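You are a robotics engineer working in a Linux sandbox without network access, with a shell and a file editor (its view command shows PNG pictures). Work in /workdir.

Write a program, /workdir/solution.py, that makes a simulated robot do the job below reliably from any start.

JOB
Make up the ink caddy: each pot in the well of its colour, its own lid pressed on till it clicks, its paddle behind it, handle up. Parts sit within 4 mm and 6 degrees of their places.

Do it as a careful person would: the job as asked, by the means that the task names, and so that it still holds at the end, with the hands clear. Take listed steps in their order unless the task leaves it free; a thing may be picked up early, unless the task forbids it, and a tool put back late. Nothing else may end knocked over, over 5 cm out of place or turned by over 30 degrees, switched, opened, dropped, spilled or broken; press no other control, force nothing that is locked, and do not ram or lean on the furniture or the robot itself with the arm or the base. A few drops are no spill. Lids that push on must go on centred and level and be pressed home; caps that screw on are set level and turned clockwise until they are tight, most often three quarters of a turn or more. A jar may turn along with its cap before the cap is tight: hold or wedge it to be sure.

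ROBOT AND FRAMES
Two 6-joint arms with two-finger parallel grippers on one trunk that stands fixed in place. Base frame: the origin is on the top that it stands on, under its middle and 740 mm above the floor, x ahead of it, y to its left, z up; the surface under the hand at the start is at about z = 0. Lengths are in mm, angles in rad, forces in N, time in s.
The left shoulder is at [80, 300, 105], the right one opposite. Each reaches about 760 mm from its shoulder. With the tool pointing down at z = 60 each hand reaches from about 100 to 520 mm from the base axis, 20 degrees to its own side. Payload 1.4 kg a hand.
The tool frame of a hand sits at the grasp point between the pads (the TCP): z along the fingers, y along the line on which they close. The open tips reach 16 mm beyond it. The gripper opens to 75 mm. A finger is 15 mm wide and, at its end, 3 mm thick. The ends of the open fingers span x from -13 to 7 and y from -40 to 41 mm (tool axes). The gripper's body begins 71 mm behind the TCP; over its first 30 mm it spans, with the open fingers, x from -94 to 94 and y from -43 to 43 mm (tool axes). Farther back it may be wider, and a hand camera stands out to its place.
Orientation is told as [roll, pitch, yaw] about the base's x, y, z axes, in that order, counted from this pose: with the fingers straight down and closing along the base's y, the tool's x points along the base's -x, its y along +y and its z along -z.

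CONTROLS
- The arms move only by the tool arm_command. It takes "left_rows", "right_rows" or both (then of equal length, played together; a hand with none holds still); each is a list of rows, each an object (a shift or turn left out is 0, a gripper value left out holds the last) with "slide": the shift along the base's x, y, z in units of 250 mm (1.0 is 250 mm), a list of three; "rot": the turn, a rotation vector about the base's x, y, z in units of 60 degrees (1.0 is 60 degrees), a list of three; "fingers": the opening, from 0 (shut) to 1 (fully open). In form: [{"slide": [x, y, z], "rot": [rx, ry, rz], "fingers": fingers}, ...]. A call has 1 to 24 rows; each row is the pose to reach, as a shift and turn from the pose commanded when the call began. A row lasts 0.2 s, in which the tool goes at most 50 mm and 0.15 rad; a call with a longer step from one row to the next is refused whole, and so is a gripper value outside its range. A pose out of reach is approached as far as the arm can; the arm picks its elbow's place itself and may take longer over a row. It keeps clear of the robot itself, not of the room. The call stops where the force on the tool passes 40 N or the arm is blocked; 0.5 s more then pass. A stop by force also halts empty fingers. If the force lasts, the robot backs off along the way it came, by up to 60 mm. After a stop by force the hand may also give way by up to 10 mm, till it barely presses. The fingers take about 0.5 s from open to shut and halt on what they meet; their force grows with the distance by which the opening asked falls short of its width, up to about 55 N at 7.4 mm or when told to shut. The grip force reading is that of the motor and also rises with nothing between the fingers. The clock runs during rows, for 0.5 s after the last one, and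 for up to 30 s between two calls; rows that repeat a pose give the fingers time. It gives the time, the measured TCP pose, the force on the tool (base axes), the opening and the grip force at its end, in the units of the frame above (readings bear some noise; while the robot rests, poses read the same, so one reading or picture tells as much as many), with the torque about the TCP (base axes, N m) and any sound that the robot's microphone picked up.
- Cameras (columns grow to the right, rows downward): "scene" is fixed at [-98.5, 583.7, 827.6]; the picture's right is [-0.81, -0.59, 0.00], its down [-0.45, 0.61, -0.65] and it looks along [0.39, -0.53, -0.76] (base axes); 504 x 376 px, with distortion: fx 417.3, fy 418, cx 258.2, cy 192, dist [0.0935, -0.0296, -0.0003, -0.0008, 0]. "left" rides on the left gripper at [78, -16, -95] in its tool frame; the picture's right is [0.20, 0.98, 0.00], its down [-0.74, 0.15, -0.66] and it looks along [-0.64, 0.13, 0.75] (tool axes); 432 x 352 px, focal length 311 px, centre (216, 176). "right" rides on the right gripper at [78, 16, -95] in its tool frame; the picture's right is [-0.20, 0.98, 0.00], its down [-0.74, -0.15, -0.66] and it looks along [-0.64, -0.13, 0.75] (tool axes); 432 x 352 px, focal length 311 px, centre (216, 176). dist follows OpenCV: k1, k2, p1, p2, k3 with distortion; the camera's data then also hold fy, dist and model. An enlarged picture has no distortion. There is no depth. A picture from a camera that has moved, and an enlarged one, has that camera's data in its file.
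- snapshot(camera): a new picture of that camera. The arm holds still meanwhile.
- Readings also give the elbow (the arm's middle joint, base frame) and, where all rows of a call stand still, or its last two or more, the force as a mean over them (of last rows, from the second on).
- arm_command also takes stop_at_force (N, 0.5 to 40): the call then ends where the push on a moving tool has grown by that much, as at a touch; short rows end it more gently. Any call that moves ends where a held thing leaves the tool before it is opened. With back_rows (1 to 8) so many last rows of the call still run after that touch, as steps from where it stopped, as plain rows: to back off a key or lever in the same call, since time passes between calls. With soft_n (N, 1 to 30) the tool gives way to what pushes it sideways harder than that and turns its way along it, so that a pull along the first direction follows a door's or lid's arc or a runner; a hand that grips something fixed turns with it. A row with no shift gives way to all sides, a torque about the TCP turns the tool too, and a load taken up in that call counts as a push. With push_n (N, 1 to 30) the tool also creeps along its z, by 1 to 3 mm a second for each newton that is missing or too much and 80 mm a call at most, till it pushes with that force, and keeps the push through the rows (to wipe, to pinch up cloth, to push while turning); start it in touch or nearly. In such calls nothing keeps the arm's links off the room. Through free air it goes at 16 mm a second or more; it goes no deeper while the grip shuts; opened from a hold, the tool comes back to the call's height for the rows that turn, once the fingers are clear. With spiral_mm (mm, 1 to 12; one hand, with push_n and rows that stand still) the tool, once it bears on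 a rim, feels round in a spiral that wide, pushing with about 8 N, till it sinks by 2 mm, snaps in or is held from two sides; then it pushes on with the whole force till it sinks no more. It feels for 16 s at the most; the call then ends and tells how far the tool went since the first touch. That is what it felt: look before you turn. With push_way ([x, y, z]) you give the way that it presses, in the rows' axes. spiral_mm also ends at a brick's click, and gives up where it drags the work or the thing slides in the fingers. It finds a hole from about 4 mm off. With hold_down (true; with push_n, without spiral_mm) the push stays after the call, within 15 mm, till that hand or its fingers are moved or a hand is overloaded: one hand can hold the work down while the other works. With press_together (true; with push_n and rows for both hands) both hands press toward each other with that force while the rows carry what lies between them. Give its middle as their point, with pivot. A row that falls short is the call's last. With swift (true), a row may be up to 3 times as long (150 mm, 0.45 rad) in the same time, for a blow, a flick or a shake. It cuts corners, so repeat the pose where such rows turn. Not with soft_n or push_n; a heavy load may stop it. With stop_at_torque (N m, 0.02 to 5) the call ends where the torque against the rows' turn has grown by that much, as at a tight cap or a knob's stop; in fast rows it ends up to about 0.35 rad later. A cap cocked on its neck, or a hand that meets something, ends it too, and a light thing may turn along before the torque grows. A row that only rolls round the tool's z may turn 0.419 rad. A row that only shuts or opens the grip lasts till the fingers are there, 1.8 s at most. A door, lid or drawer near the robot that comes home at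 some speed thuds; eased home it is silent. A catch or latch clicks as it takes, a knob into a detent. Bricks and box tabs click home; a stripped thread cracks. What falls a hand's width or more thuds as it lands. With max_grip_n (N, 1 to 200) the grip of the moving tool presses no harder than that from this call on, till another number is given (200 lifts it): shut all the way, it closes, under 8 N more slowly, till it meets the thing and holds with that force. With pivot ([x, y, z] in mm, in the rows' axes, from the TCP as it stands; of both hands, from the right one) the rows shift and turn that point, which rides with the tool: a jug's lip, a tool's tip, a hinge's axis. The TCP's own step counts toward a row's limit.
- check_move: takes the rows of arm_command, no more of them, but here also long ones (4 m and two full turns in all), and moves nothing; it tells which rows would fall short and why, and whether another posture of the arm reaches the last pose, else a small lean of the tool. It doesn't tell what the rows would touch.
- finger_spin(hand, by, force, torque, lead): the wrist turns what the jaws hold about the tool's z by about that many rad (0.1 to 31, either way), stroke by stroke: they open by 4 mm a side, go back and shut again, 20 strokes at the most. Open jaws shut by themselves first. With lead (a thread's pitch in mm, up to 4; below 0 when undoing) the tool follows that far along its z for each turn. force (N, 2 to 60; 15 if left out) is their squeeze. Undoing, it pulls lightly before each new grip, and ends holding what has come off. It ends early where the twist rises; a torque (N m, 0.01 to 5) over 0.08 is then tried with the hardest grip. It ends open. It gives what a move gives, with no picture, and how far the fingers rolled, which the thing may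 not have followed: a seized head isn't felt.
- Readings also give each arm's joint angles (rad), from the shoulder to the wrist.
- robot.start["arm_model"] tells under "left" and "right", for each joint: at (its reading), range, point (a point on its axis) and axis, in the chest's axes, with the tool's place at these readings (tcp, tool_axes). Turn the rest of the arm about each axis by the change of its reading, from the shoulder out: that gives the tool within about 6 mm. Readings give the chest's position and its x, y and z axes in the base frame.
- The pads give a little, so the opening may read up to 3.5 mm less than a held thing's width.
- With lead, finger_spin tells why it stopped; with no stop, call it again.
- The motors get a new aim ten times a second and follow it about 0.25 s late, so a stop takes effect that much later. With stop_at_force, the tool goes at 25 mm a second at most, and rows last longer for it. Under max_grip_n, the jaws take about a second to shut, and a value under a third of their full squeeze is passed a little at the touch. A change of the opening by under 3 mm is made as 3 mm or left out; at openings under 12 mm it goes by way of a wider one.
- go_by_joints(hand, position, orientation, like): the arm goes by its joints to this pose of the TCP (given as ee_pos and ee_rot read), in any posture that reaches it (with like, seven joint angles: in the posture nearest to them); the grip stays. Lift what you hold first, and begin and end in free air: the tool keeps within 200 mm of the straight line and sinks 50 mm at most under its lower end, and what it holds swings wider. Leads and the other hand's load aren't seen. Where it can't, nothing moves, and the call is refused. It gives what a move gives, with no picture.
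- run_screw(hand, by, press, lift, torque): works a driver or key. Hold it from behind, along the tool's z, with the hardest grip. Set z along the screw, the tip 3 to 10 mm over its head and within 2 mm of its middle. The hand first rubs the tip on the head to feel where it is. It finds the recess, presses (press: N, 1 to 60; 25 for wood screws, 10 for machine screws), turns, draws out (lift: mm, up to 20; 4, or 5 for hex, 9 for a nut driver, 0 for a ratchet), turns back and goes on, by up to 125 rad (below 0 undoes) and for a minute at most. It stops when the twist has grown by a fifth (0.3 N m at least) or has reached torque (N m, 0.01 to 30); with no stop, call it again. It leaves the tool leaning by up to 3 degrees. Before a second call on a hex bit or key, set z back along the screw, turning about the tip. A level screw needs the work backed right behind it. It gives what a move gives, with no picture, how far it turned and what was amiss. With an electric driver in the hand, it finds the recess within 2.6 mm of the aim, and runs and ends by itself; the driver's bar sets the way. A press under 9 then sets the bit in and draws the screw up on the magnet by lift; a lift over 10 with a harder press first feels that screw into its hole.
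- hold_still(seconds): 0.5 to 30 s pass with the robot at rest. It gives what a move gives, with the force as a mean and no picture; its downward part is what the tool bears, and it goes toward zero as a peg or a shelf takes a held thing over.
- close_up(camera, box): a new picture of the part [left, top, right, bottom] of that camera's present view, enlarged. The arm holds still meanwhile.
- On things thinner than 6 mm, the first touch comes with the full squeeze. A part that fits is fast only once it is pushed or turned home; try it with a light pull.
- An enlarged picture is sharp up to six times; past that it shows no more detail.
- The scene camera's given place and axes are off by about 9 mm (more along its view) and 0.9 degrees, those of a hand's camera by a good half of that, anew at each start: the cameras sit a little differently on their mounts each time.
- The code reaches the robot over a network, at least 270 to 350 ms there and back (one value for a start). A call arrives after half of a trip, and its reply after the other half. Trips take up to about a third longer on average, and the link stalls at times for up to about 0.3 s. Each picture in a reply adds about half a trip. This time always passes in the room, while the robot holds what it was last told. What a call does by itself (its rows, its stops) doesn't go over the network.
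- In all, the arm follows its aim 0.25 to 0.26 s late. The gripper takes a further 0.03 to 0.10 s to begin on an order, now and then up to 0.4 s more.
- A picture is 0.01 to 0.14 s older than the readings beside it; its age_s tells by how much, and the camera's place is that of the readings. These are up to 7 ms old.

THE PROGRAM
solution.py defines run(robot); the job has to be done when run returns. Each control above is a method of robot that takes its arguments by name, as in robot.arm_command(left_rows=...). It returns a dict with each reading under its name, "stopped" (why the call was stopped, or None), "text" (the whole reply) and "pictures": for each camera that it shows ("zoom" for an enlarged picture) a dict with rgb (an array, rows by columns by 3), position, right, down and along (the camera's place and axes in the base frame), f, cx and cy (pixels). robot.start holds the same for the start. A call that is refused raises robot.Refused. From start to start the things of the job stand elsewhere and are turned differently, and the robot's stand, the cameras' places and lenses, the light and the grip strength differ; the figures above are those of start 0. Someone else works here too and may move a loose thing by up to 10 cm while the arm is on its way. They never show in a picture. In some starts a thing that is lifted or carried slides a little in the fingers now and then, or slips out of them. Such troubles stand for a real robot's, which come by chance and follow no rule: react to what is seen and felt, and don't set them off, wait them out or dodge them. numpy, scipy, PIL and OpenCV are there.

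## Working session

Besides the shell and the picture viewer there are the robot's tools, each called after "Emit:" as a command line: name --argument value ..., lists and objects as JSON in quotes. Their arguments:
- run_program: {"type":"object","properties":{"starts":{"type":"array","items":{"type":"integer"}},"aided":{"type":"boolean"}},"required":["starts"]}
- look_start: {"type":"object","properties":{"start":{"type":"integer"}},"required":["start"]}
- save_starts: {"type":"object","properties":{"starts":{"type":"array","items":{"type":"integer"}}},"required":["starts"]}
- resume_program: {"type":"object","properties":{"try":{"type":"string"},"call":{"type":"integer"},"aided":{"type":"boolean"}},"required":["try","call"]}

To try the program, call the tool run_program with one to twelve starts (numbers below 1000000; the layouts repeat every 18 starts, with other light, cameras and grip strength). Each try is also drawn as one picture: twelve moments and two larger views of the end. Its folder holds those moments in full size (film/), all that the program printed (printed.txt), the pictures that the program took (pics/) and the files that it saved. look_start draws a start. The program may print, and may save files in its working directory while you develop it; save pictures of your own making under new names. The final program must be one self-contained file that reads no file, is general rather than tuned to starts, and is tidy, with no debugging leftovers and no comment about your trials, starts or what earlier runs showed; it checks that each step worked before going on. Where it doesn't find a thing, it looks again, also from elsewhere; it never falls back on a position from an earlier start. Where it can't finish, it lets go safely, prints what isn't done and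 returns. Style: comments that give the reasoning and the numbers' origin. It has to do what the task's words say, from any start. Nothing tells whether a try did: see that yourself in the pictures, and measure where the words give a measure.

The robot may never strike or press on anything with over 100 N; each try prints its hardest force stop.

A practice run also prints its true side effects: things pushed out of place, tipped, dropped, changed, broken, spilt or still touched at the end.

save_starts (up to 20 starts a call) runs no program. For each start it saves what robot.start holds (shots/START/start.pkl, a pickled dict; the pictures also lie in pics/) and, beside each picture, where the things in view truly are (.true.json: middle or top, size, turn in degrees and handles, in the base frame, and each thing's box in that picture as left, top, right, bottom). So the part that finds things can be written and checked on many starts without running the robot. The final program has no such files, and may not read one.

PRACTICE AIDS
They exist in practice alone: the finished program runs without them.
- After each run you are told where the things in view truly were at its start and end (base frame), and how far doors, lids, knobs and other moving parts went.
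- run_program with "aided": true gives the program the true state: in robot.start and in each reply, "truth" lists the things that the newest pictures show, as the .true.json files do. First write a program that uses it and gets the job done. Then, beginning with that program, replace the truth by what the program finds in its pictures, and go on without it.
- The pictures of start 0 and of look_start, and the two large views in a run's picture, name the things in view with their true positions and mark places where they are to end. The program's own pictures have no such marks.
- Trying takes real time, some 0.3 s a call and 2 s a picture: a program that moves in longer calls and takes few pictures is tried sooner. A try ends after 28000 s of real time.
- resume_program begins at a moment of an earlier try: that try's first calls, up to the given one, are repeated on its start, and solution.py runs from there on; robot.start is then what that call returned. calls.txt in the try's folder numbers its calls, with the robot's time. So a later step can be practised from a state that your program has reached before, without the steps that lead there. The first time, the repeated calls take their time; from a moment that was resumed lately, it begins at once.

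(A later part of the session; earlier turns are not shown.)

```bash
cd /workdir && wc -l src/*.py && ls runs | tail -5 && cat build.py && cat dev6.py && cat dev9.py
```

```text
   98 src/a_geom.py
  325 src/b_things.py
  161 src/c_view.py
  326 src/d_arm.py
  352 src/e_cell.py
  471 src/f_job.py
 1733 total
036_start0
037_start1
037_start3
038_start1
038_start3
import sys,glob
parts=[open(f).read() for f in sorted(glob.glob('/workdir/src/*.py'))]
text=''.join(parts)
open('/workdir/core.py','w').write(text)
for extra in sys.argv[1:]: text+='\n\n'+open(extra).read()
open('/workdir/solution.py','w').write(text)
print(text.count('\n'),'lines')
_run=run
_Job=Job
def run(robot):
    global Job
    job=begin(robot);Job=lambda r:job
    try: _run(SPY[0])
    except BaseException: traceback.print_exc(file=OUT)
    print('END',SPY[0].n);flush()

def run(robot):
    job=begin(robot)
    try:
        job.rise();job.survey()
        pot,lid=job.pots[4],job.lids[4]
        for thing,spot in ((pot,(85,-5,0)),(lid,(98,-15,0))):
            far=Berth(None,spot,0.0)
            for _ in range(3):
                if norm(thing.pose[:2,3]-spot[:2])<20: break
                job.attempt(job.carry,thing,*job.route(thing,far));job.check([thing],job.right)
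            print('STAGED');job.attempt(job.bring,thing)
    except BaseException: traceback.print_exc(file=OUT)
    print('END',SPY[0].n);flush()
```

```bash
cd /workdir && cat src/f_job.py
```

```text
# ---------------------------------------------------------------- the job

GAP = 10.0     # a load is lined up this far over the mouth that it is to enter
STEADY = 480   # farther from its foot than this, an arm lands a millimetre or two off
# Leaning gives reach, and lifts the fingers' base over the paddles. Past 30 degrees the fingers
# hide a paddle's blade from the camera.
LEANS = rad([10, 14, 18, 22, 26, 30, 5, 0])
# Leaning farther still keeps the hand's body off the mast, but gives no view into the wells.
STEEP = rad([36, 42])
# The hand clears the table from 20 degrees of lean back to 48 forward. That brings a toppled pot
# within 22 degrees of upright, and from up to 38 it rights itself.
BACK, FORTH = rad([-20, 48])
TURNS = rad(sorted(range(-90, 91, 10), key=abs))   # how the hand may turn on a round thing
AMPLE = 10.0   # more room than this round the hand gains nothing


class Berth:
    """A place for a thing, on a carrier or on the table, that takes in `depth` mm of it."""

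    def __init__(self, carrier, place, depth, yaw=np.pi / 2):
        self.carrier, self.local, self.depth = carrier, upright(place, yaw), depth

    @property
    def pose(self):
        return self.carrier.pose @ self.local if self.carrier else self.local

    def take(self, thing):
        thing.carrier, thing.local = self.carrier, self.local
        thing.floor = self.local[2, 3] + (self.carrier.floor if self.carrier else 0)
        thing.sunk = self.depth if self.depth and not isinstance(thing, Lid) else -1.0


def comfort(room):
    """What room round the hand is worth: under 2 mm, each mm less counts fourfold."""
    return room + 3 * min(0, room - 2)


def grip_on(thing, lean):
    """The tool's pose in the frame of the thing that it takes.

    The pads' lowest corner stands 5 mm short of the thing's axis, so that they bear on a line.
    """
    pose = tool_pose((0, 0, 0), 0.0, lean)
    return shifted(pose, (-5, 0, thing.tips) - apply(pose, (7, 0, 16)))


def hold_of(arm):
    """The tool's pose in the frame of its load's berth.

    The tool keeps its lean for as long as that leaves the load within its slant of upright.
    """
    held, slant = inv(arm.load.local), arm.load.slant
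    return frame(turn=(0, np.clip(lean_of(held) - lean_of(arm.aimed_pose), -slant, slant), 0)) @ held


class Job(Cell):
    """The steps of the job.

    `origin` is where the last load was taken from, and `felt` how far its foot is from the camera,
    once a touch has told that.
    """

    def __init__(self, robot):
        super().__init__(robot)
        self.failures, self.clicked, self.setbacks = (Trouble, robot.Refused), set(), collections.Counter()
        self.origin = self.felt = None

    def berth(self, thing):
        caddy = self.caddy
        x = caddy.station(thing.colour)
        if isinstance(thing, Pot):
            return Berth(caddy, (x, caddy.WELL_Y, caddy.DECK - caddy.WELL), caddy.WELL)
        if isinstance(thing, Lid):
            return Berth(self.pots[self.lids.index(thing)], (0, 0, 41), 11.0)
        return Berth(caddy, (x, caddy.SLOT_Y, caddy.RAIL - caddy.SLOT), caddy.SLOT)

    def is_home(self, thing):
        """Whether a part is in its berth, which then holds it to within 2 mm and 4 degrees."""
        berth = self.berth(thing)
        return (thing.carrier is berth.carrier and norm((thing.local - berth.local)[:3, 3]) < 9
                and (thing in self.clicked or not isinstance(thing, Lid)))

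    def over_caddy(self, pose):
        return self.caddy.distance([(*pose[:2, 3], 10)])[0] < 0

    def access(self, arm, thing, pose, grip, heading=None):
        """The best heading (or the given one) to reach a thing at a pose, and the room it leaves.

        Room is what is left to the things round about, and nearness to the arm's own limits is
        counted as lack of room. A rad of turn off the arm's line is worth 3 mm of it.
        """
        place, line = pose[:3, 3], arm.heading_to(pose[:3, 3])
        own = [part for part in self.known(self.caddy) if norm(part.pose[:2, 3] - place[:2]) < 10]
        own += [self.caddy] if self.over_caddy(pose) else []
        points, merit, best = hand_points(thing.width + 16), -np.inf, (None, -np.inf)
        heights = np.linspace(place[2], max(CARRY, place[2] + 35), 5)   # a lid is lined up from that high
        turns = [wrap(yaw_of(pose) - line, np.pi)] if thing.turns else TURNS
        for turn in turns if heading is None else [wrap(heading - line)]:
            if AMPLE - 3 * abs(turn) <= merit:
                break
            way = [upright((*place[:2], z), line + turn) @ grip for z in heights]
            ends = [arm.solve(tool, spare=-0.05) for tool in way[::4]]
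            if all(end is not None for end in ends):
                room = min(np.interp(min(map(arm.leeway, ends)), (-0.05, 0.06, 0.1), (-3, 2, AMPLE)),
                           self.room(way, points, thing, *own).min())
                if comfort(room) - 3 * abs(turn) > merit:
                    merit, best = comfort(room) - 3 * abs(turn), (line + turn, room)
        return best

    def lean_for(self, arm, thing, *poses):
        """The best lean with which an arm holds a thing at all these poses, and the least room.

        A rad off the usual lean is worth 10 mm of room, and each go that has failed with it 2 mm.
        """
        merit, best = -np.inf, (None, -np.inf)
        for lean in LEANS if thing.turns or any(map(self.over_caddy, poses)) else [*LEANS, *STEEP]:
            cost = 10 * abs(lean - LEANS[0]) + 2 * self.setbacks[thing, arm, lean]
            if AMPLE - cost > merit:
                rooms = [self.access(arm, thing, pose, grip_on(thing, lean))[1] for pose in poses]
                # The tightest place counts most.
                worth = np.mean([comfort(room) for room in rooms + [min(rooms)] * 2]) - cost
                if worth > merit:
                    merit, best = worth, (lean, min(rooms))
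        return best

    def relays(self, thing):
        """Places at which one arm can leave a thing for the other: free slots, or the table."""
        if isinstance(thing, Paddle):
            slots = [self.berth(paddle) for paddle in self.paddles]
            return [slot for slot in slots if self.room([slot.pose], [20 * UP], self.caddy, thing)[0] > 15]
        # The farther from the mast, the more room there is for the hand.
        spots = [Berth(None, (x, y, 0), 0.0) for x in (210, 190, 170, 150, 380) for y in (0, -50, 50)]
        return [spot for spot in spots if self.room([spot.pose], [10 * UP], thing)[0] > 65][:4]

    def route(self, thing, berth):
        """The arm that takes the thing next, its lean, and where it puts the thing.

        A plan has one leg, or two if that spares the arms a long stretch or allows a new grip.
        """
        def effort(plan):
            stretch = max(arm.reach(end.pose) for arm, *ends in plan for end in ends)
            return max(stretch, STEADY), len(plan)

        first, second = (sorted(self.arms, key=lambda arm: arm.reach(end.pose)) for end in (thing, berth))
        plans = [[(arm, thing, berth)] for arm in second]
        plans += [[(giver, thing, relay), (taker, relay, berth)]
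                  for giver, taker, relay in itertools.product(first, second, self.relays(thing))
                  if norm((relay.pose - thing.pose)[:2, 3]) > 20]
        most, best = -1.0, None
        for plan in sorted(plans, key=effort):
            leans, rooms = zip(*(self.lean_for(arm, thing, start.pose, stop.pose) for arm, start, stop in plan))
            if min(rooms) > most:
                most, best = min(rooms), (plan[0][0], leans[0], plan[0][2])
            if most >= 2:
                break
        if not best:
            raise Trouble(f"the arms can't take the {thing} to its place")
        return best

    def pick(self, arm, thing, lean, facing=None):
        """Looks at a part from afar and from close by, takes it, and lifts it.

        `facing` is the hand's heading in the part's frame, where that isn't free.
        """
        self.park(self.other(arm))
        grip, arm.opening = grip_on(thing, lean), thing.width + 18

        def tool(lift=0.0):
            # A paddle leans in its holder, so its handle counts, not its foot.
            x, y, _ = apply(thing.pose, (thing.tips + 10) * UP)
            return upright((x, y, thing.pose[2, 3] + lift), heading) @ grip

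        def stays():
            planned, view = tool(), arm.view(arm.picture())
            if thing.carrier:
                self.locate_caddy(view)
            self.refresh(view, thing)
            if not self.locate(thing, view):
                raise Trouble(f"the {thing} isn't seen where it was")
            # The look may also have shown that a neighbour stands nearer than was thought.
            return (norm(tool()[:3, 3] - planned[:3, 3]) < 12
                    and self.access(arm, thing, thing.pose, grip, heading)[1] > min(room, 4) - 4)

        clear = thing.height - thing.tips + 10
        for _ in range(3):
            heading = None if facing is None else yaw_of(thing.pose) + facing
            heading, room = self.access(arm, thing, thing.pose, grip, heading)
            if room < -2:
                raise Trouble(f"the {arm.side} hand can't get at the {thing}")
            self.approach(arm, tool(CARRY - thing.floor))
            if stays():
                arm.move([tool(max(clear, CARRY - thing.floor)), tool(clear)], 14)
                if stays():
                    break
        else:
            raise Trouble(f"things round the {thing} don't stay in place")
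        if norm(arm.pose[:2, 3] - tool()[:2, 3]) > 2:
            arm.settle(tool(clear), (0, 0, 0), 1.5)
        arm.move([tool()], 8, 2.5)
        # A paddle that is held fast wedges in its holder; held lightly, it gives way to it.
        arm.grip(0.0, 8 if isinstance(thing, Paddle) else 200)
        # The pads give, so the opening reads up to 3.5 mm less than the thing's width.
        if not -5 < arm.width - thing.width < 3:
            arm.grip(thing.width + 18)
            arm.move([tool(clear)], 8)
            raise Trouble(f"the {arm.side} hand has missed the {thing}")
        height = thing.floor - (thing.carrier.floor if thing.carrier else 0)
        self.origin = Berth(thing.carrier, (*thing.local[:2, 3], height), max(0, thing.sunk), yaw_of(thing.local))
        held = inv(shifted(grip, (arm.pose - tool())[2, 3] * UP))
        arm.load, thing.carrier, thing.local, thing.sunk, self.felt = thing, arm, held, -1.0, None
        self.lift(arm)

    def lift(self, arm):
        """Draws the load straight out of its berth and raises it to the height for carrying."""
        arm.resync()
        thing, start = arm.load, arm.aimed_pose
        arm.move([shifted(start, (self.origin.depth + 6) * UP)], 6)
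        if isinstance(thing, Paddle):
            arm.grip(0.0)
            # If the holder has come up with it, wood hides the blade's lower part.
            if not thing.painted(arm.view(arm.picture()), thing.pose, 20):
                arm.move([start], 6)
                self.release(arm, self.origin)
                raise Trouble(f"the {thing} doesn't come out of its holder")
        arm.move([shifted(start, (CARRY - thing.floor) * UP)], 12)

    def sight_load(self, arm, view, enlarged):
        """Measures how the thing sits in the hand. The pads fix its side and roll, little else."""
        def worth(fit):
            # A fit that takes an edge of the slot for a paddle's foot has no paint over that foot.
            return fit.strength * (0.6 if isinstance(thing, Paddle) and not thing.painted(view, fit.pose, 2) else 1)

        thing, pivot = arm.load, frame((arm.load.tips + 8) * UP)
        swing = thing.slant if thing.turns else thing.slant / 2
        best = self.fit(thing, view, thing.pose, (4, 0.7, 4, 0.012, swing, 0.005), 3, enlarged)
        # It may have slid or swung in the fingers; that is believed if it fits clearly better.
        if thing.turns or best.share < 0.85:
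            enough = 1.1 * worth(best)
            for drop, pitch in itertools.product((0, -4, 4, 8, 12), (0, 0.08, -0.08)):
                guess = shifted(thing.pose @ pivot @ frame(turn=(0, pitch, 0)) @ inv(pivot), -drop * UP)
                fit = self.fit(thing, view, guess, (5, 0.7, 5, 0.012, 0.1, 0.005), 4, enlarged)
                if worth(fit) > enough:
                    best, enough = fit, worth(fit)
        if best.share < 0.5 or best.count < 18:
            raise Trouble(f"the {thing} isn't seen in the {arm.side} hand")
        ray = best.pose[:3, 3] - view.eye
        thing.put(shifted(best.pose, ray * (self.felt / norm(ray) - 1)) if self.felt else best.pose, arm)

    def sight(self, arm, berth):
        """Measures the load and its berth in the same picture; tells whether the berth is seen."""
        thing, view, enlarged = arm.load, arm.view(arm.picture()), []
        if isinstance(thing, Paddle):
            # Only its width tells how far off the blade is, and that takes an enlarged picture.
            enlarged = [arm.view(arm.picture(apply(thing.pose, [-12 * UP, 50 * UP])))]
        self.sight_load(arm, view, enlarged)
        if berth.carrier and not self.locate_caddy(view, enlarged):
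            return False
        if isinstance(berth.carrier, Pot):
            # The lid hides most of its pot, which has less than a millimetre of play in the well.
            pot, middle = berth.carrier, self.berth(berth.carrier).pose
            fit = self.fit(pot, view, middle, (0.8, 0.8, 0.2, 0.003, 0.003, 1e-4), 2)
            pot.put(fit.pose if fit.share > 0.6 else middle, self.caddy)
        return True

    def place(self, arm, berth):
        """Carries the load to a berth, lines it up by sight, puts it in and lets go."""
        thing = arm.load

        def tool(lift, nudge=0.0):
            return upright(berth.pose[:3, 3] + lift * UP + nudge * level(heading), heading) @ hold_of(arm)

        # A picture tells least about the way along the line of sight, so further goes shift that way.
        hover, nudges = berth.depth + GAP, [0, 0, 1.5, -1.5]
        for _ in range(6):
            heading, room = self.access(arm, thing, berth.pose, hold_of(arm))
            if room < -4:
                raise Trouble(f"the {arm.side} hand can't reach the place for the {thing}")
            planned, high = berth.pose[:3, 3], CARRY - berth.pose[2, 3]
            self.approach(arm, tool(high))
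            if not self.sight(arm, berth):
                self.find_caddy(arm)
                continue
            if norm(berth.pose[:3, 3] - planned) > 12:
                continue
            if thing.turns:
                heading += wrap(yaw_of(berth.pose) - heading, np.pi)
            arm.move([tool(high), tool(hover + 12)], 12)
            for _ in range(4):
                arm.settle(tool(hover, nudges[0]), thing.local[:3, 3], 0.6)
                seen = self.sight(arm, berth)
                miss = norm((arm.pose - tool(hover, nudges[0]))[:2] @ thing.local[:, 3])
                if not seen or miss > 12 or miss < 0.8 and tilt_of(thing.pose) < thing.slant + rad(1):
                    break
            if seen and miss < 2:
                if self.insert(arm, berth):
                    return self.release(arm, berth)
                nudges.append(nudges.pop(0))
            arm.move([shifted(arm.aimed_pose, (CARRY - apply(arm.aimed_pose, thing.local[:3, 3])[2]) * UP)], 8)
        raise Trouble(f"the {thing} doesn't go into its place")

    def insert(self, arm, berth):
        """Lowers the lined-up load straight into its berth; tells whether it has gone home.

        The arm is soft, about 0.55 N for each mm that it is held up, and that sets the force.
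        """
        thing, start, height = arm.load, arm.aimed_pose, (arm.load.pose - berth.pose)[2, 3]
        arm.clicked = False

        def lower(depth, step):
            arm.glide([shifted(start, -(height + depth) * UP)], step)
            return (thing.pose - berth.pose)[2, 3]

        if berth.depth and lower(10 - 0.6 * berth.depth, 3) > 0.6 * berth.depth and not arm.clicked:
            print(f"the {thing} has met the rim of its place")
            if thing.turns:
                # Its foot is where the camera's ray meets the rim, or the chamfer just under that.
                eye, rim = apply(arm.pose, arm.mount[:3, 3]), berth.pose[2, 3] + berth.depth - 0.5
                self.felt = norm(eye - thing.pose[:3, 3]) * (eye[2] - rim) / (eye[2] - thing.pose[2, 3])
            return False
        if not isinstance(berth.carrier, Pot):
            return lower(3, 3) < 4 or lower(12, 3) < 4
        # A lid clicks at about 12 N; 49 mm give a good twice that.
        for depth in range(13, 50, 4):
            if not arm.clicked:
                lower(depth, 1.5)
        if arm.clicked:
            self.clicked.add(thing)
        return arm.clicked

    def release(self, arm, berth):
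        thing, held, arm.load = arm.load, arm.pose, None
        berth.take(thing)
        arm.play([arm.posture] * 2)   # so that the hand doesn't drop as it opens
        arm.grip(thing.width + 10)
        arm.move([shifted(held, (thing.height - thing.tips + 12) * UP)], 8)

    def let_go(self):
        """Puts a load back where it was taken, or at a relay; failing that, down where the hand is."""
        for arm in filter(lambda arm: arm.load, self.arms):
            # The holders on the board aren't measured, so a paddle can't find its way back into one.
            for berth in ([] if arm.load.turns else [self.origin]) + self.relays(arm.load):
                if arm.load in self.parts:
                    self.attempt(self.place, arm, berth)
            if arm.load:
                self.attempt(arm.glide, [shifted(arm.aimed_pose, -arm.load.pose[2, 3] * UP)], 3, stop_at_force=8)
            if arm.load:
                self.attempt(self.release, arm, Berth(None, arm.load.pose[:3, 3], 0.0))

    def attempt(self, step, *args, **options):
        """Does a step; tells whether it has worked, and prints why not."""
        try:
            step(*args, **options)
        except self.failures as failure:
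            print(failure)
            return False
        return True

    def carry(self, thing, arm, lean, stop):
        try:
            self.pick(arm, thing, lean)
            self.place(arm, stop)
        except Slip:
            # Over a berth it has most likely dropped into that; the next look will tell.
            for berth in (self.origin, stop):
                if norm((thing.pose - berth.pose)[:2, 3]) < 10:
                    berth.take(thing)
            raise

    def spot_for(self, arm, lying, facing, lean):
        """The tool's pose that sets a toppled pot down, and the room that there is for it."""
        held, most, best = inv(grip_on(lying, lean)), 0, None
        # The pot needs 20 mm to rock in, and the hand room to take it again.
        points = np.vstack([hand_points(FULL_OPENING), apply(held, lying.bodies(20)[0])])
        # Leaning back takes a turn of 60 degrees or more off the arm's line, so the pot is laid like
        # that. The wrist turns by up to 118, and 105 bring a mouth that points back round to 75.
        turns = (0, -25, 25, -45) if lean == BACK else (105, -105) if facing else (65, -65)
        for x, y, turn in itertools.product((200, 180, 160), (90, 50, 120), turns):
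            spot = np.array([x, y * arm.outward, 0])
            heading = arm.heading_to(spot) + rad(turn)
            goal = tool_pose(spot, heading, FORTH if lean == BACK else lean)
            goal[2, 3] -= apply(goal @ held, lying.bodies()[0])[:, 2].min()
            posture = arm.solve(goal)
            if posture is not None and arm.solve(shifted(goal, CARRY * UP)) is not None:
                room = min(25, 125 * arm.leeway(posture), self.room([goal], points, lying)[0])
                if lean != BACK:
                    tipper = grip_on(lying, BACK)
                    room = min(room, 2.5 * self.access(arm, lying, frame(spot), tipper, heading + facing)[1])
                if room > most:
                    most, best = room, goal
        return best, most

    def stand_up(self, pot):
        """Takes a toppled pot to a free spot and tips it up there, or first lays it there to suit.

        To be tipped up, its mouth has to point ahead of the hand.
        """
        def merit(choice):
            arm, facing, lean = choice
            room = self.access(arm, lying, lying.pose, grip_on(lying, lean), yaw_of(lying.pose) + facing)[1]
            cost = 10 * abs(lean - LEANS[0]) + arm.reach(lying.pose) / 100
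            return lean == BACK and room > 2, comfort(room) - cost

        lying = self.toppled[pot]
        arm, facing, lean = max([*itertools.product(self.arms, [0], [BACK]),
                                 *itertools.product(self.arms, (0, np.pi), (*LEANS, *STEEP))], key=merit)
        goal, room = self.spot_for(arm, lying, facing, lean)
        if room < 5:
            raise Trouble(f"there is no room to set the {pot} upright")
        self.pick(arm, lying, lean, facing)
        self.travel(arm, shifted(goal, CARRY * UP))
        arm.move([shifted(goal, 10 * UP)], 10)
        arm.glide([goal], 3)
        self.release(arm, Berth(None, (*goal[:2, 3], 0), 0.0))

    def check(self, things, arm):
        """Looks where parts are. Those that are home sit more exactly than a picture tells."""
        for thing in self.hunt(things, arm):
            print(f"the {thing} isn't found")
            thing.carrier = thing.local = None
        for thing in filter(self.is_home, things):
            self.berth(thing).take(thing)

    def bring(self, thing):
        """Takes a part to its place. After each go, good or bad, a look tells where it is."""
        for _ in range(8):
            lying = self.toppled.get(thing)
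            if lying in self.known():
                self.attempt(self.stand_up, thing)
                self.let_go()
                arm = min(self.arms, key=lambda arm: arm.reach(lying.pose))
                thing.put(lying.pose)
                thing.floor, lying.local = lying.floor, None
            elif thing.local is None or self.is_home(thing):
                return
            else:
                arm, lean, stop = self.route(thing, self.berth(thing))
                if not self.attempt(self.carry, thing, arm, lean, stop):
                    self.setbacks[thing, arm, lean] += 1
                    self.let_go()
            self.check([thing], arm)

    def work(self):
        """Pots, then lids, then paddles, as on the leaflet; then a look at the whole.

        The farthest places come first: their parts may need a halt on the way, in a free slot.
        """
        for things, arm in ((self.pots, self.left), (self.lids, self.right), (self.paddles, self.right)):
            pairs = sorted(zip(things, self.pots), key=lambda pair: -arm.reach(self.berth(pair[1]).pose))
            for thing, pot in pairs:
                if things is not self.lids or self.is_home(pot):
                    self.attempt(self.bring, thing)
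        bare = [pot for pot, lid in zip(self.pots, self.lids) if lid.carrier is not pot]
        self.check(bare + self.lids + self.paddles, self.right)

    def undone(self):
        return [thing for thing in self.parts if not self.is_home(thing)]


def run(robot):
    job = Job(robot)
    if job.attempt(job.rise) and any(job.attempt(job.survey) for _ in range(2)):
        for _ in range(2):
            if job.undone():
                job.attempt(job.work)
    job.let_go()
    for arm in job.arms:
        job.attempt(job.park, arm)
    undone = ", ".join(map(str, job.undone()))
    print(f"not done: {undone}" if undone else "the caddy is made up")
```

```bash
cd /workdir && cat src/e_cell.py
```

```text
# ---------------------------------------------------------------- seeing and getting about

CARRY = 80.0     # loads travel this high, over the pots on the board (61) and in the caddy (67)
CLEAR = 14.0     # the room kept on the way; the tool strays by about 6 mm
# How far a thing may seem to be from level and from its height, after calibration.
LEVEL, HEIGHT = 0.007, 1.5
ASKEW = (20, 20, 12, 0.06, 0.06, 0.1)   # how far the caddy may seem off in all six ways before it
# An arm covers its half of the table with looks at these distances and bearings from its foot,
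# those straight ahead first. They lie so close because the fingers hide much of each picture.
SWEEP = sorted([(away, turn) for away, step in ((130, 40), (200, 25), (280, 20), (360, 10))
                for turn in range(-80, 81, 5) if turn % step == 0], key=lambda look: abs(look[1]))
BOUNDS = (110, -530), (450, 530)   # the corners of the free table; walls may stand close beyond


class Cell:
    """Both arms and what is known about the things on the table."""

    def __init__(self, robot):
        self.left, self.right = self.arms = Arm(robot, "left"), Arm(robot, "right")
        self.pots, self.lids, self.paddles = ([kind(colour) for colour in COLOURS]
                                              for kind in (Pot, Lid, Paddle))
        self.parts = self.pots + self.lids + self.paddles
        self.caddy, self.row = Caddy(self.parts), 0.0
        self.toppled = {pot: Toppled(pot.colour) for pot in self.pots}

    def known(self, *besides):
        return [thing for thing in (self.caddy, *self.parts, *self.toppled.values())
                if thing.local is not None and thing not in besides]

    def fit(self, thing, view, guess, spread, reach=4.0, enlarged=()):
        """A fit of the thing to what the other parts leave in sight of it.

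        The pots and lids in the caddy hide much of it, so their edges count as its own.
        """
        def supposed(other):
            if other is thing:
                return guess
            return supposed(other.carrier) @ other.local if isinstance(other.carrier, Thing) else other.pose

        def hides(other, member):
            near, far = (norm(apply(supposed(one), one.height / 2 * UP) - view.eye) for one in (other, member))
            return member is self.caddy or other.carrier in self.arms or near < far

        sources = []
        for member, at in [(thing, 0), *(thing.cargo().values() if thing is self.caddy else ())]:
            screens = [apply(supposed(other), body) for other in self.known(member, self.caddy)
                       if hides(other, member) for body in other.bodies(1.5)]
            play = 0 if member is thing else 1.0
            sources += [Source(one.screened(screens), member.edges, at, play) for one in (view, *enlarged)]
        fit = Fit(sources, guess, spread, reach)
        if thing is self.caddy:
            fit.good = fit.count >= 40 and fit.share > 0.55
        else:
            yaw = yaw_of(fit.pose) if isinstance(thing, Toppled) else bearing(view.eye - fit.pose[:3, 3])
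            fit.resemblance = sources[0].view.resemblance(thing, fit.pose[None, :3, 3], np.array([yaw]))[0]
            # Shade and glare spoil the colours; the edges must then fit all the better.
            needed = np.interp(fit.resemblance, (0, 0.1, 0.25, 1), (0.9, 0.7, 0.55, 0.4))
            fit.good = fit.count >= 20 and fit.share > needed
        return fit

    def fit_standing(self, thing, view, guess, floor=None, enlarged=()):
        """A fit of a thing that stands upright on a floor, which is the board or the table if not given."""
        if isinstance(thing, Toppled):
            # Its colours tell its turn but roughly, and only its neck tells the mouth from the foot.
            guess = max((self.fit(thing, view, guess @ upright(0, turn), (15, 15, 8, LEVEL, LEVEL, 0.3), 7)
                         for turn in rad((0, 20, -20, 180, 200, 160))), key=lambda fit: fit.count).pose
        if floor is None:
            # Its size in the picture tells its height: 7 to 10 mm on a board, up to 5 on the table.
            guess = self.fit(thing, view, guess, (15, 15, 8, LEVEL, LEVEL, 1e-4)).pose
            floor = BOARD * (guess[2, 3] > (5 if thing.floor else 6.5))
        yaw, pitches, turns = yaw_of(guess), [0], (LEVEL, LEVEL, 0.05 if thing.turns else 1e-4)
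        if isinstance(thing, Paddle):
            # It stands loosely, and leans to the front or the back by up to 0.07 rad.
            yaw, pitches, turns = self.row_yaw() if floor == BOARD else yaw, (0, 0.06, -0.06), (0.03, 0.05, 0.005)
        guess = upright((*guess[:2, 3], floor), yaw)
        fit = max((self.fit(thing, view, guess @ frame(turn=(0, pitch, 0)), (10, 10, HEIGHT, *turns), 4, enlarged)
                   for pitch in pitches), key=lambda fit: fit.count)
        fit.floor = floor
        return fit

    def row_yaw(self):
        """The paddles stand edge to edge in a row, which tells their turn better than they do."""
        lips = [apply(paddle.pose, POCKET * UP) for paddle in self.known()
                if isinstance(paddle, Paddle) and not paddle.carrier]
        yaws = [wrap(bearing(one - other) - np.pi / 2, np.pi)
                for one, other in itertools.combinations(lips, 2) if norm(one - other) > 80]
        if len(yaws) > 2 and np.ptp(yaws) < 0.1:
            self.row = np.mean(yaws)
        return self.row

    def search_caddy(self, view):
        """The caddy's best fit anywhere in a view, or None.

        Its edges tell its whole pose, so this works before calibration too, when the table may
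        seem 20 mm too high or too low.
        """
        fits = []
        for guess in (guess for z in (0.0, -20.0, 20.0) for guess in view.candidates(self.caddy, z)):
            for reach in (12, 7, 4):
                fit = self.fit(self.caddy, view, guess, ASKEW, reach)
                guess = fit.pose
            if fit.count >= 60 and fit.share > 0.6:
                fits.append(fit)
                if fit.share > 0.8:
                    break
        return max(fits, key=lambda fit: fit.count, default=None)

    def search(self, thing, view):
        """The best fit of a part that stands on a board or on the table anywhere in a view, or None."""
        others, fits = self.known(thing), []
        free = view.screened([apply(other.pose, body) for other in others if isinstance(other, Pot)
                              for body in other.bodies(1.5)])
        for guess in free.candidates(thing, BOARD):
            fit = self.fit_standing(thing, view, guess, BOARD if isinstance(thing, Paddle) else None)
            middle = apply(fit.pose, [thing.height / 2 * UP])
            if (fit.good and fit.visible > 0.65 and fit.share * fit.resemblance > thing.proof
                    and all(other.distance(middle)[0] > thing.width / 4 for other in others)):
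                fits.append(fit)
        return max(fits, key=lambda fit: fit.count, default=None)

    def locate_caddy(self, view, enlarged=()):
        """Brings the caddy's pose up to date, if the view shows it where it was or elsewhere."""
        # From one view to the next it may seem 8 mm off, which a wide search takes up first.
        rough = self.fit(self.caddy, view, self.caddy.pose, (10, 10, HEIGHT, LEVEL, LEVEL, 0.02), 12)
        fit = max((self.fit_standing(self.caddy, view, guess, 0.0, enlarged)
                   for guess in (self.caddy.pose, rough.pose)), key=lambda fit: fit.count)
        if not fit.good:
            fit = self.search_caddy(view)
            fit = fit and self.fit_standing(self.caddy, view, fit.pose, 0.0, enlarged)
        if fit and fit.good:
            self.caddy.put(fit.pose)
        return fit and fit.good

    def locate(self, thing, view):
        """Brings a part's pose up to date, if the view shows it where it was or elsewhere."""
        count = 0
        if thing.local is not None:
            loose = not thing.carrier and not isinstance(thing, Paddle)
            fit = self.fit_standing(thing, view, thing.pose, None if loose else thing.floor)
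            if fit.good:
                thing.put(fit.pose, thing.carrier)
                thing.floor, count = fit.floor, fit.count
                # A middling fit may have caught on the wrong edges, so a search gets its chance.
                if fit.share > 0.75 or thing.carrier:
                    return True
        sunk, thing.sunk = thing.sunk, POCKET if isinstance(thing, Paddle) else -1.0
        fit = self.search(thing, view)
        if fit and fit.count > count:
            thing.put(fit.pose)
            thing.floor, count = fit.floor, fit.count
        else:
            thing.sunk = sunk
        return count > 0

    def locate_toppled(self, thing, view):
        """Whether a view shows that a pot, which has stood upright, now lies on its side."""
        if thing not in self.toppled or thing.local is None:
            return False
        stood, thing.carrier, thing.local = (thing.carrier, thing.local), None, None
        if not self.locate(self.toppled[thing], view):
            thing.carrier, thing.local = stood
        return thing.local is None

    def refresh(self, view, *besides):
        """Follows up the loose things that should be in full view, as they may have been moved.

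        A degree of error in the camera's aim is 6 mm at 360 mm, so farther things are left alone.
        """
        for thing in self.known(self.caddy, *besides):
            corners = view.pixels(apply(thing.pose, np.vstack(thing.bodies())))
            near = norm(thing.pose[:3, 3] - view.eye) < 360
            if near and not thing.carrier and view.sample(view.open, corners[None]).mean() > 0.8:
                self.locate(thing, view)

    def hunt(self, things, first):
        """Looks for parts, round their last places and then everywhere; gives those not found."""
        def visits():
            for shift in ((0, 0), (-70, 0), (0, 80), (0, -80), (70, 0)):
                for thing in self.known():
                    if thing in things:
                        spot = thing.pose[:2, 3] + shift
                        yield min(self.arms, key=lambda arm: norm(spot - arm.base[:2]) - 200 * (arm is first)), spot
            for arm, (away, turn) in itertools.product((first, self.other(first)), SWEEP):
                yield arm, (arm.base + away * level(rad(turn) * arm.outward))[:2]

        for view in self.views(visits()):
            if any(thing.carrier for thing in things):
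                self.locate_caddy(view)
            self.refresh(view, *things)
            things = [thing for thing in things
                      if not self.locate(thing, view) and not self.locate_toppled(thing, view)]
            if not things:
                break
        return things

    def room(self, poses, points, *besides):
        """For each tool pose, how far points that ride on the tool stay from the things."""
        cloud = np.vstack([apply(pose, points) for pose in poses])
        gaps = [thing.distance(cloud) for thing in self.known(*besides)]
        return np.min(gaps + [np.full(len(cloud), 99.0)], axis=0).reshape(len(poses), -1).min(1)

    def way(self, arm, goal):
        """The corners of the shortest way to a pose that is in reach and clear of all things, or None."""
        points = np.vstack([hand_points(opening) for opening in (arm.width, max(arm.width, arm.opening))])
        if arm.load:
            points = np.vstack([points] + [apply(arm.load.local, body) for body in arm.load.bodies(0, 5)])
        ends = start, goal = arm.aimed_pose, goal
        top, at_ends, best = max(start[2, 3], goal[2, 3]), self.room(ends, points, arm.load), (-np.inf, None)

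        def above(end, height, pull):
            poses = (arm.eased(shifted(end, (height - end[2, 3]) * UP - back * level(yaw_of(end))))
                     for back in (pull, 0, 40, 80))
            return next((pose for pose in poses if pose is not None), None)

        def routes():
            if abs(start[2, 3] - goal[2, 3]) < 45:
                yield []
            for rise, pull in sorted(itertools.product((0, 12, 25, 45, 70), (0, 40, 80)), key=sum):
                first, last = (above(end, top + rise, pull) for end in ends)
                if first is not None and last is not None:
                    yield [first, last]
                    # A straight way may pass too near to the arm's own foot or overwind its wrist.
                    middle = arm.true_pose((arm.solve(first) + arm.solve(last)) / 2)
                    yield [first, shifted(middle, (top + rise - middle[2, 3]) * UP), last]

        for route in routes():
            corners = [start, *route, goal]
            poses = [pose for leg in zip(corners, corners[1:]) for pose in between(*leg, 10)]
            # Right over a thing that is taken or put down there is less room than on the way.
            wanted = [min([CLEAR] + [gap - 1 + 0.3 * norm(pose[:2, 3] - end[:2, 3])
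                                     for gap, end in zip(at_ends, ends)]) for pose in poses]
            spare = (self.room(poses, points, arm.load) - wanted).min()
            if spare > best[0] and arm.postures(poses[::2], min(0, arm.leeway(arm.aim) - 0.02)) is not None:
                best = spare, corners
                if spare >= -2:
                    break
        if best[0] < -6:
            return None
        return [corner for last, corner in zip(best[1], best[1][1:]) if len(between(last, corner, 3)) > 1] or [goal]

    def travel(self, arm, *goals):
        """Goes to the first of these poses to which there is a clear way."""
        for goal in goals:
            way = self.way(arm, goal)
            if way:
                return arm.move(way)
        raise Trouble(f"the {arm.side} hand has no clear way to {goals[-1][:3, 3].round()}")

    def approach(self, arm, pose):
        """Goes to where the camera, which looks ahead, sees what is under a pose."""
        backed = [shifted(pose, up * UP - back * level(yaw_of(pose))) for back, up in ((45, 0), (45, 30), (25, 0))]
        self.travel(arm, *(goal for goal in backed if arm.solve(goal) is not None), pose)

    def other(self, arm):
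        return self.right if arm is self.left else self.left

    def park(self, arm):
        place = np.array([210, 380 * arm.outward, 150])
        if norm(arm.pose[:3, 3] - place) > 30:
            self.travel(arm, tool_pose(place, arm.heading_to(place), rad(10)))

    def overlook(self, arm, spot):
        """A pose on high that has a spot of the table where the fingers leave the picture free.

        Near the arm's foot the hand can't stand back from the spot, so it leans back instead.
        """
        spot = np.array([*np.clip(spot, *BOUNDS), 150.0])
        heading = arm.heading_to(spot)
        for back, lean in ((70, 5), (45, 5), (110, 5), (150, 5), (20, -5), (0, -5), (-30, -5)):
            lean = lean_of(arm.pose) if arm.load else rad(lean)
            pose = arm.eased(tool_pose(spot - back * level(heading), heading, lean))
            if pose is not None:
                return pose
        return None

    def views(self, visits):
        """A view for each of these visits, an arm and a spot, that can be made."""
        for arm, spot in visits:
            self.park(self.other(arm))
            arm.opening = arm.opening if arm.load else FULL_OPENING
            pose = self.overlook(arm, spot)
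            way = pose is not None and self.way(arm, pose)
            if way:
                arm.move(way)
                yield arm.view(arm.picture())

    def find_caddy(self, arm):
        """Looks all over the middle of the table for a view of at least three of its labels."""
        spots = itertools.product((90, 0, 180, -90), (330, 255, 180, 405))
        for view in self.views((arm, (x, y * arm.outward)) for y, x in spots):
            fit = self.search_caddy(view)
            if fit:
                return self.caddy.put(upright(fit.pose[:3, 3] * (1, 1, 0), yaw_of(fit.pose)))
        raise Trouble(f"the {arm.side} camera doesn't find the caddy")

    def calibrate(self, arm):
        """Learns an arm's errors from views of the caddy in which all joints stand differently.

        Gives the caddy's pose as this arm sees it.
        """
        for _ in range(3):
            arm.forget()
            self.find_caddy(arm)
            middle, shots, sightings, whites = self.caddy.pose[:3, 3], [], [], []
            # From the caddy's middle: back, to the arm's side, up; the turn off the arm's line; lean.
            for back, aside, up, turn, lean in ((60, 80, 150, 0, 5), (40, 50, 140, 40, 5), (80, 0, 115, 40, 25),
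                                                (20, 40, 110, 0, 0), (20, -20, 110, 0, 20),
                                                (30, 30, 115, -35, 10), (90, 0, 115, 15, 0)):
                place = middle + (-back, aside * arm.outward, up)
                pose = arm.eased(tool_pose(place, arm.heading_to(place) + arm.outward * rad(turn), rad(lean)))
                if pose is not None:
                    self.travel(arm, pose)
                    shots.append((arm.posture, arm.picture()))
            arm.find_fingers([picture for _, picture in shots[::2]])
            mount = arm.mount
            for posture, picture in shots:
                view = arm.view(picture, arm.true_pose(posture))
                fit = self.fit(self.caddy, view, self.caddy.pose, ASKEW, 7)
                fit = fit if fit.share > 0.8 else self.search_caddy(view)
                if fit:
                    sightings.append((posture, inv(view.camera) @ fit.pose, fit.doubt))
                    pose, misses = arm.calibrate(sightings, fit.pose, mount)
                    self.caddy.put(pose)
                    whites += list(view.colours_at(apply(fit.pose, self.caddy.label("white"))))
            # The sightings don't agree if the caddy has been moved meanwhile.
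            if len(sightings) >= 5 and misses.max() < 2.5:
                # The white label tells the colour cast, where it isn't overexposed.
                casts = [white / white[1] for white in whites if white.max() < 0.96]
                arm.cast = np.median(casts, axis=0) if casts else 1.0
                return self.caddy.pose
        arm.forget()
        raise Trouble(f"the {arm.side} arm's views of the caddy don't agree")

    def rise(self):
        """Lifts the hands over the tops of the paddles, which may stand right under them."""
        for arm in self.arms:
            arm.move([arm.eased(shifted(arm.pose, 30 * UP))])

    def survey(self):
        """Calibrates the arms and finds the parts."""
        one, other = seen = [self.calibrate(arm) for arm in self.arms]
        # Each arm's readings are shifted by up to 20 mm, and the truth is taken to lie midway. A
        # larger gap means that the caddy has been moved in between.
        if norm((one - other)[:3, 3]) < 45 and abs(yaw_of(one @ inv(other))) < rad(3):
            self.caddy.put(partway(one, other, 0.5))
            for arm, pose in zip(self.arms, seen):
                arm.stance = self.caddy.pose @ inv(pose) @ arm.stance
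                arm.pose = arm.true_pose(arm.posture)
        self.hunt(self.pots, self.left)
        self.hunt(self.paddles + self.lids, self.right)
```

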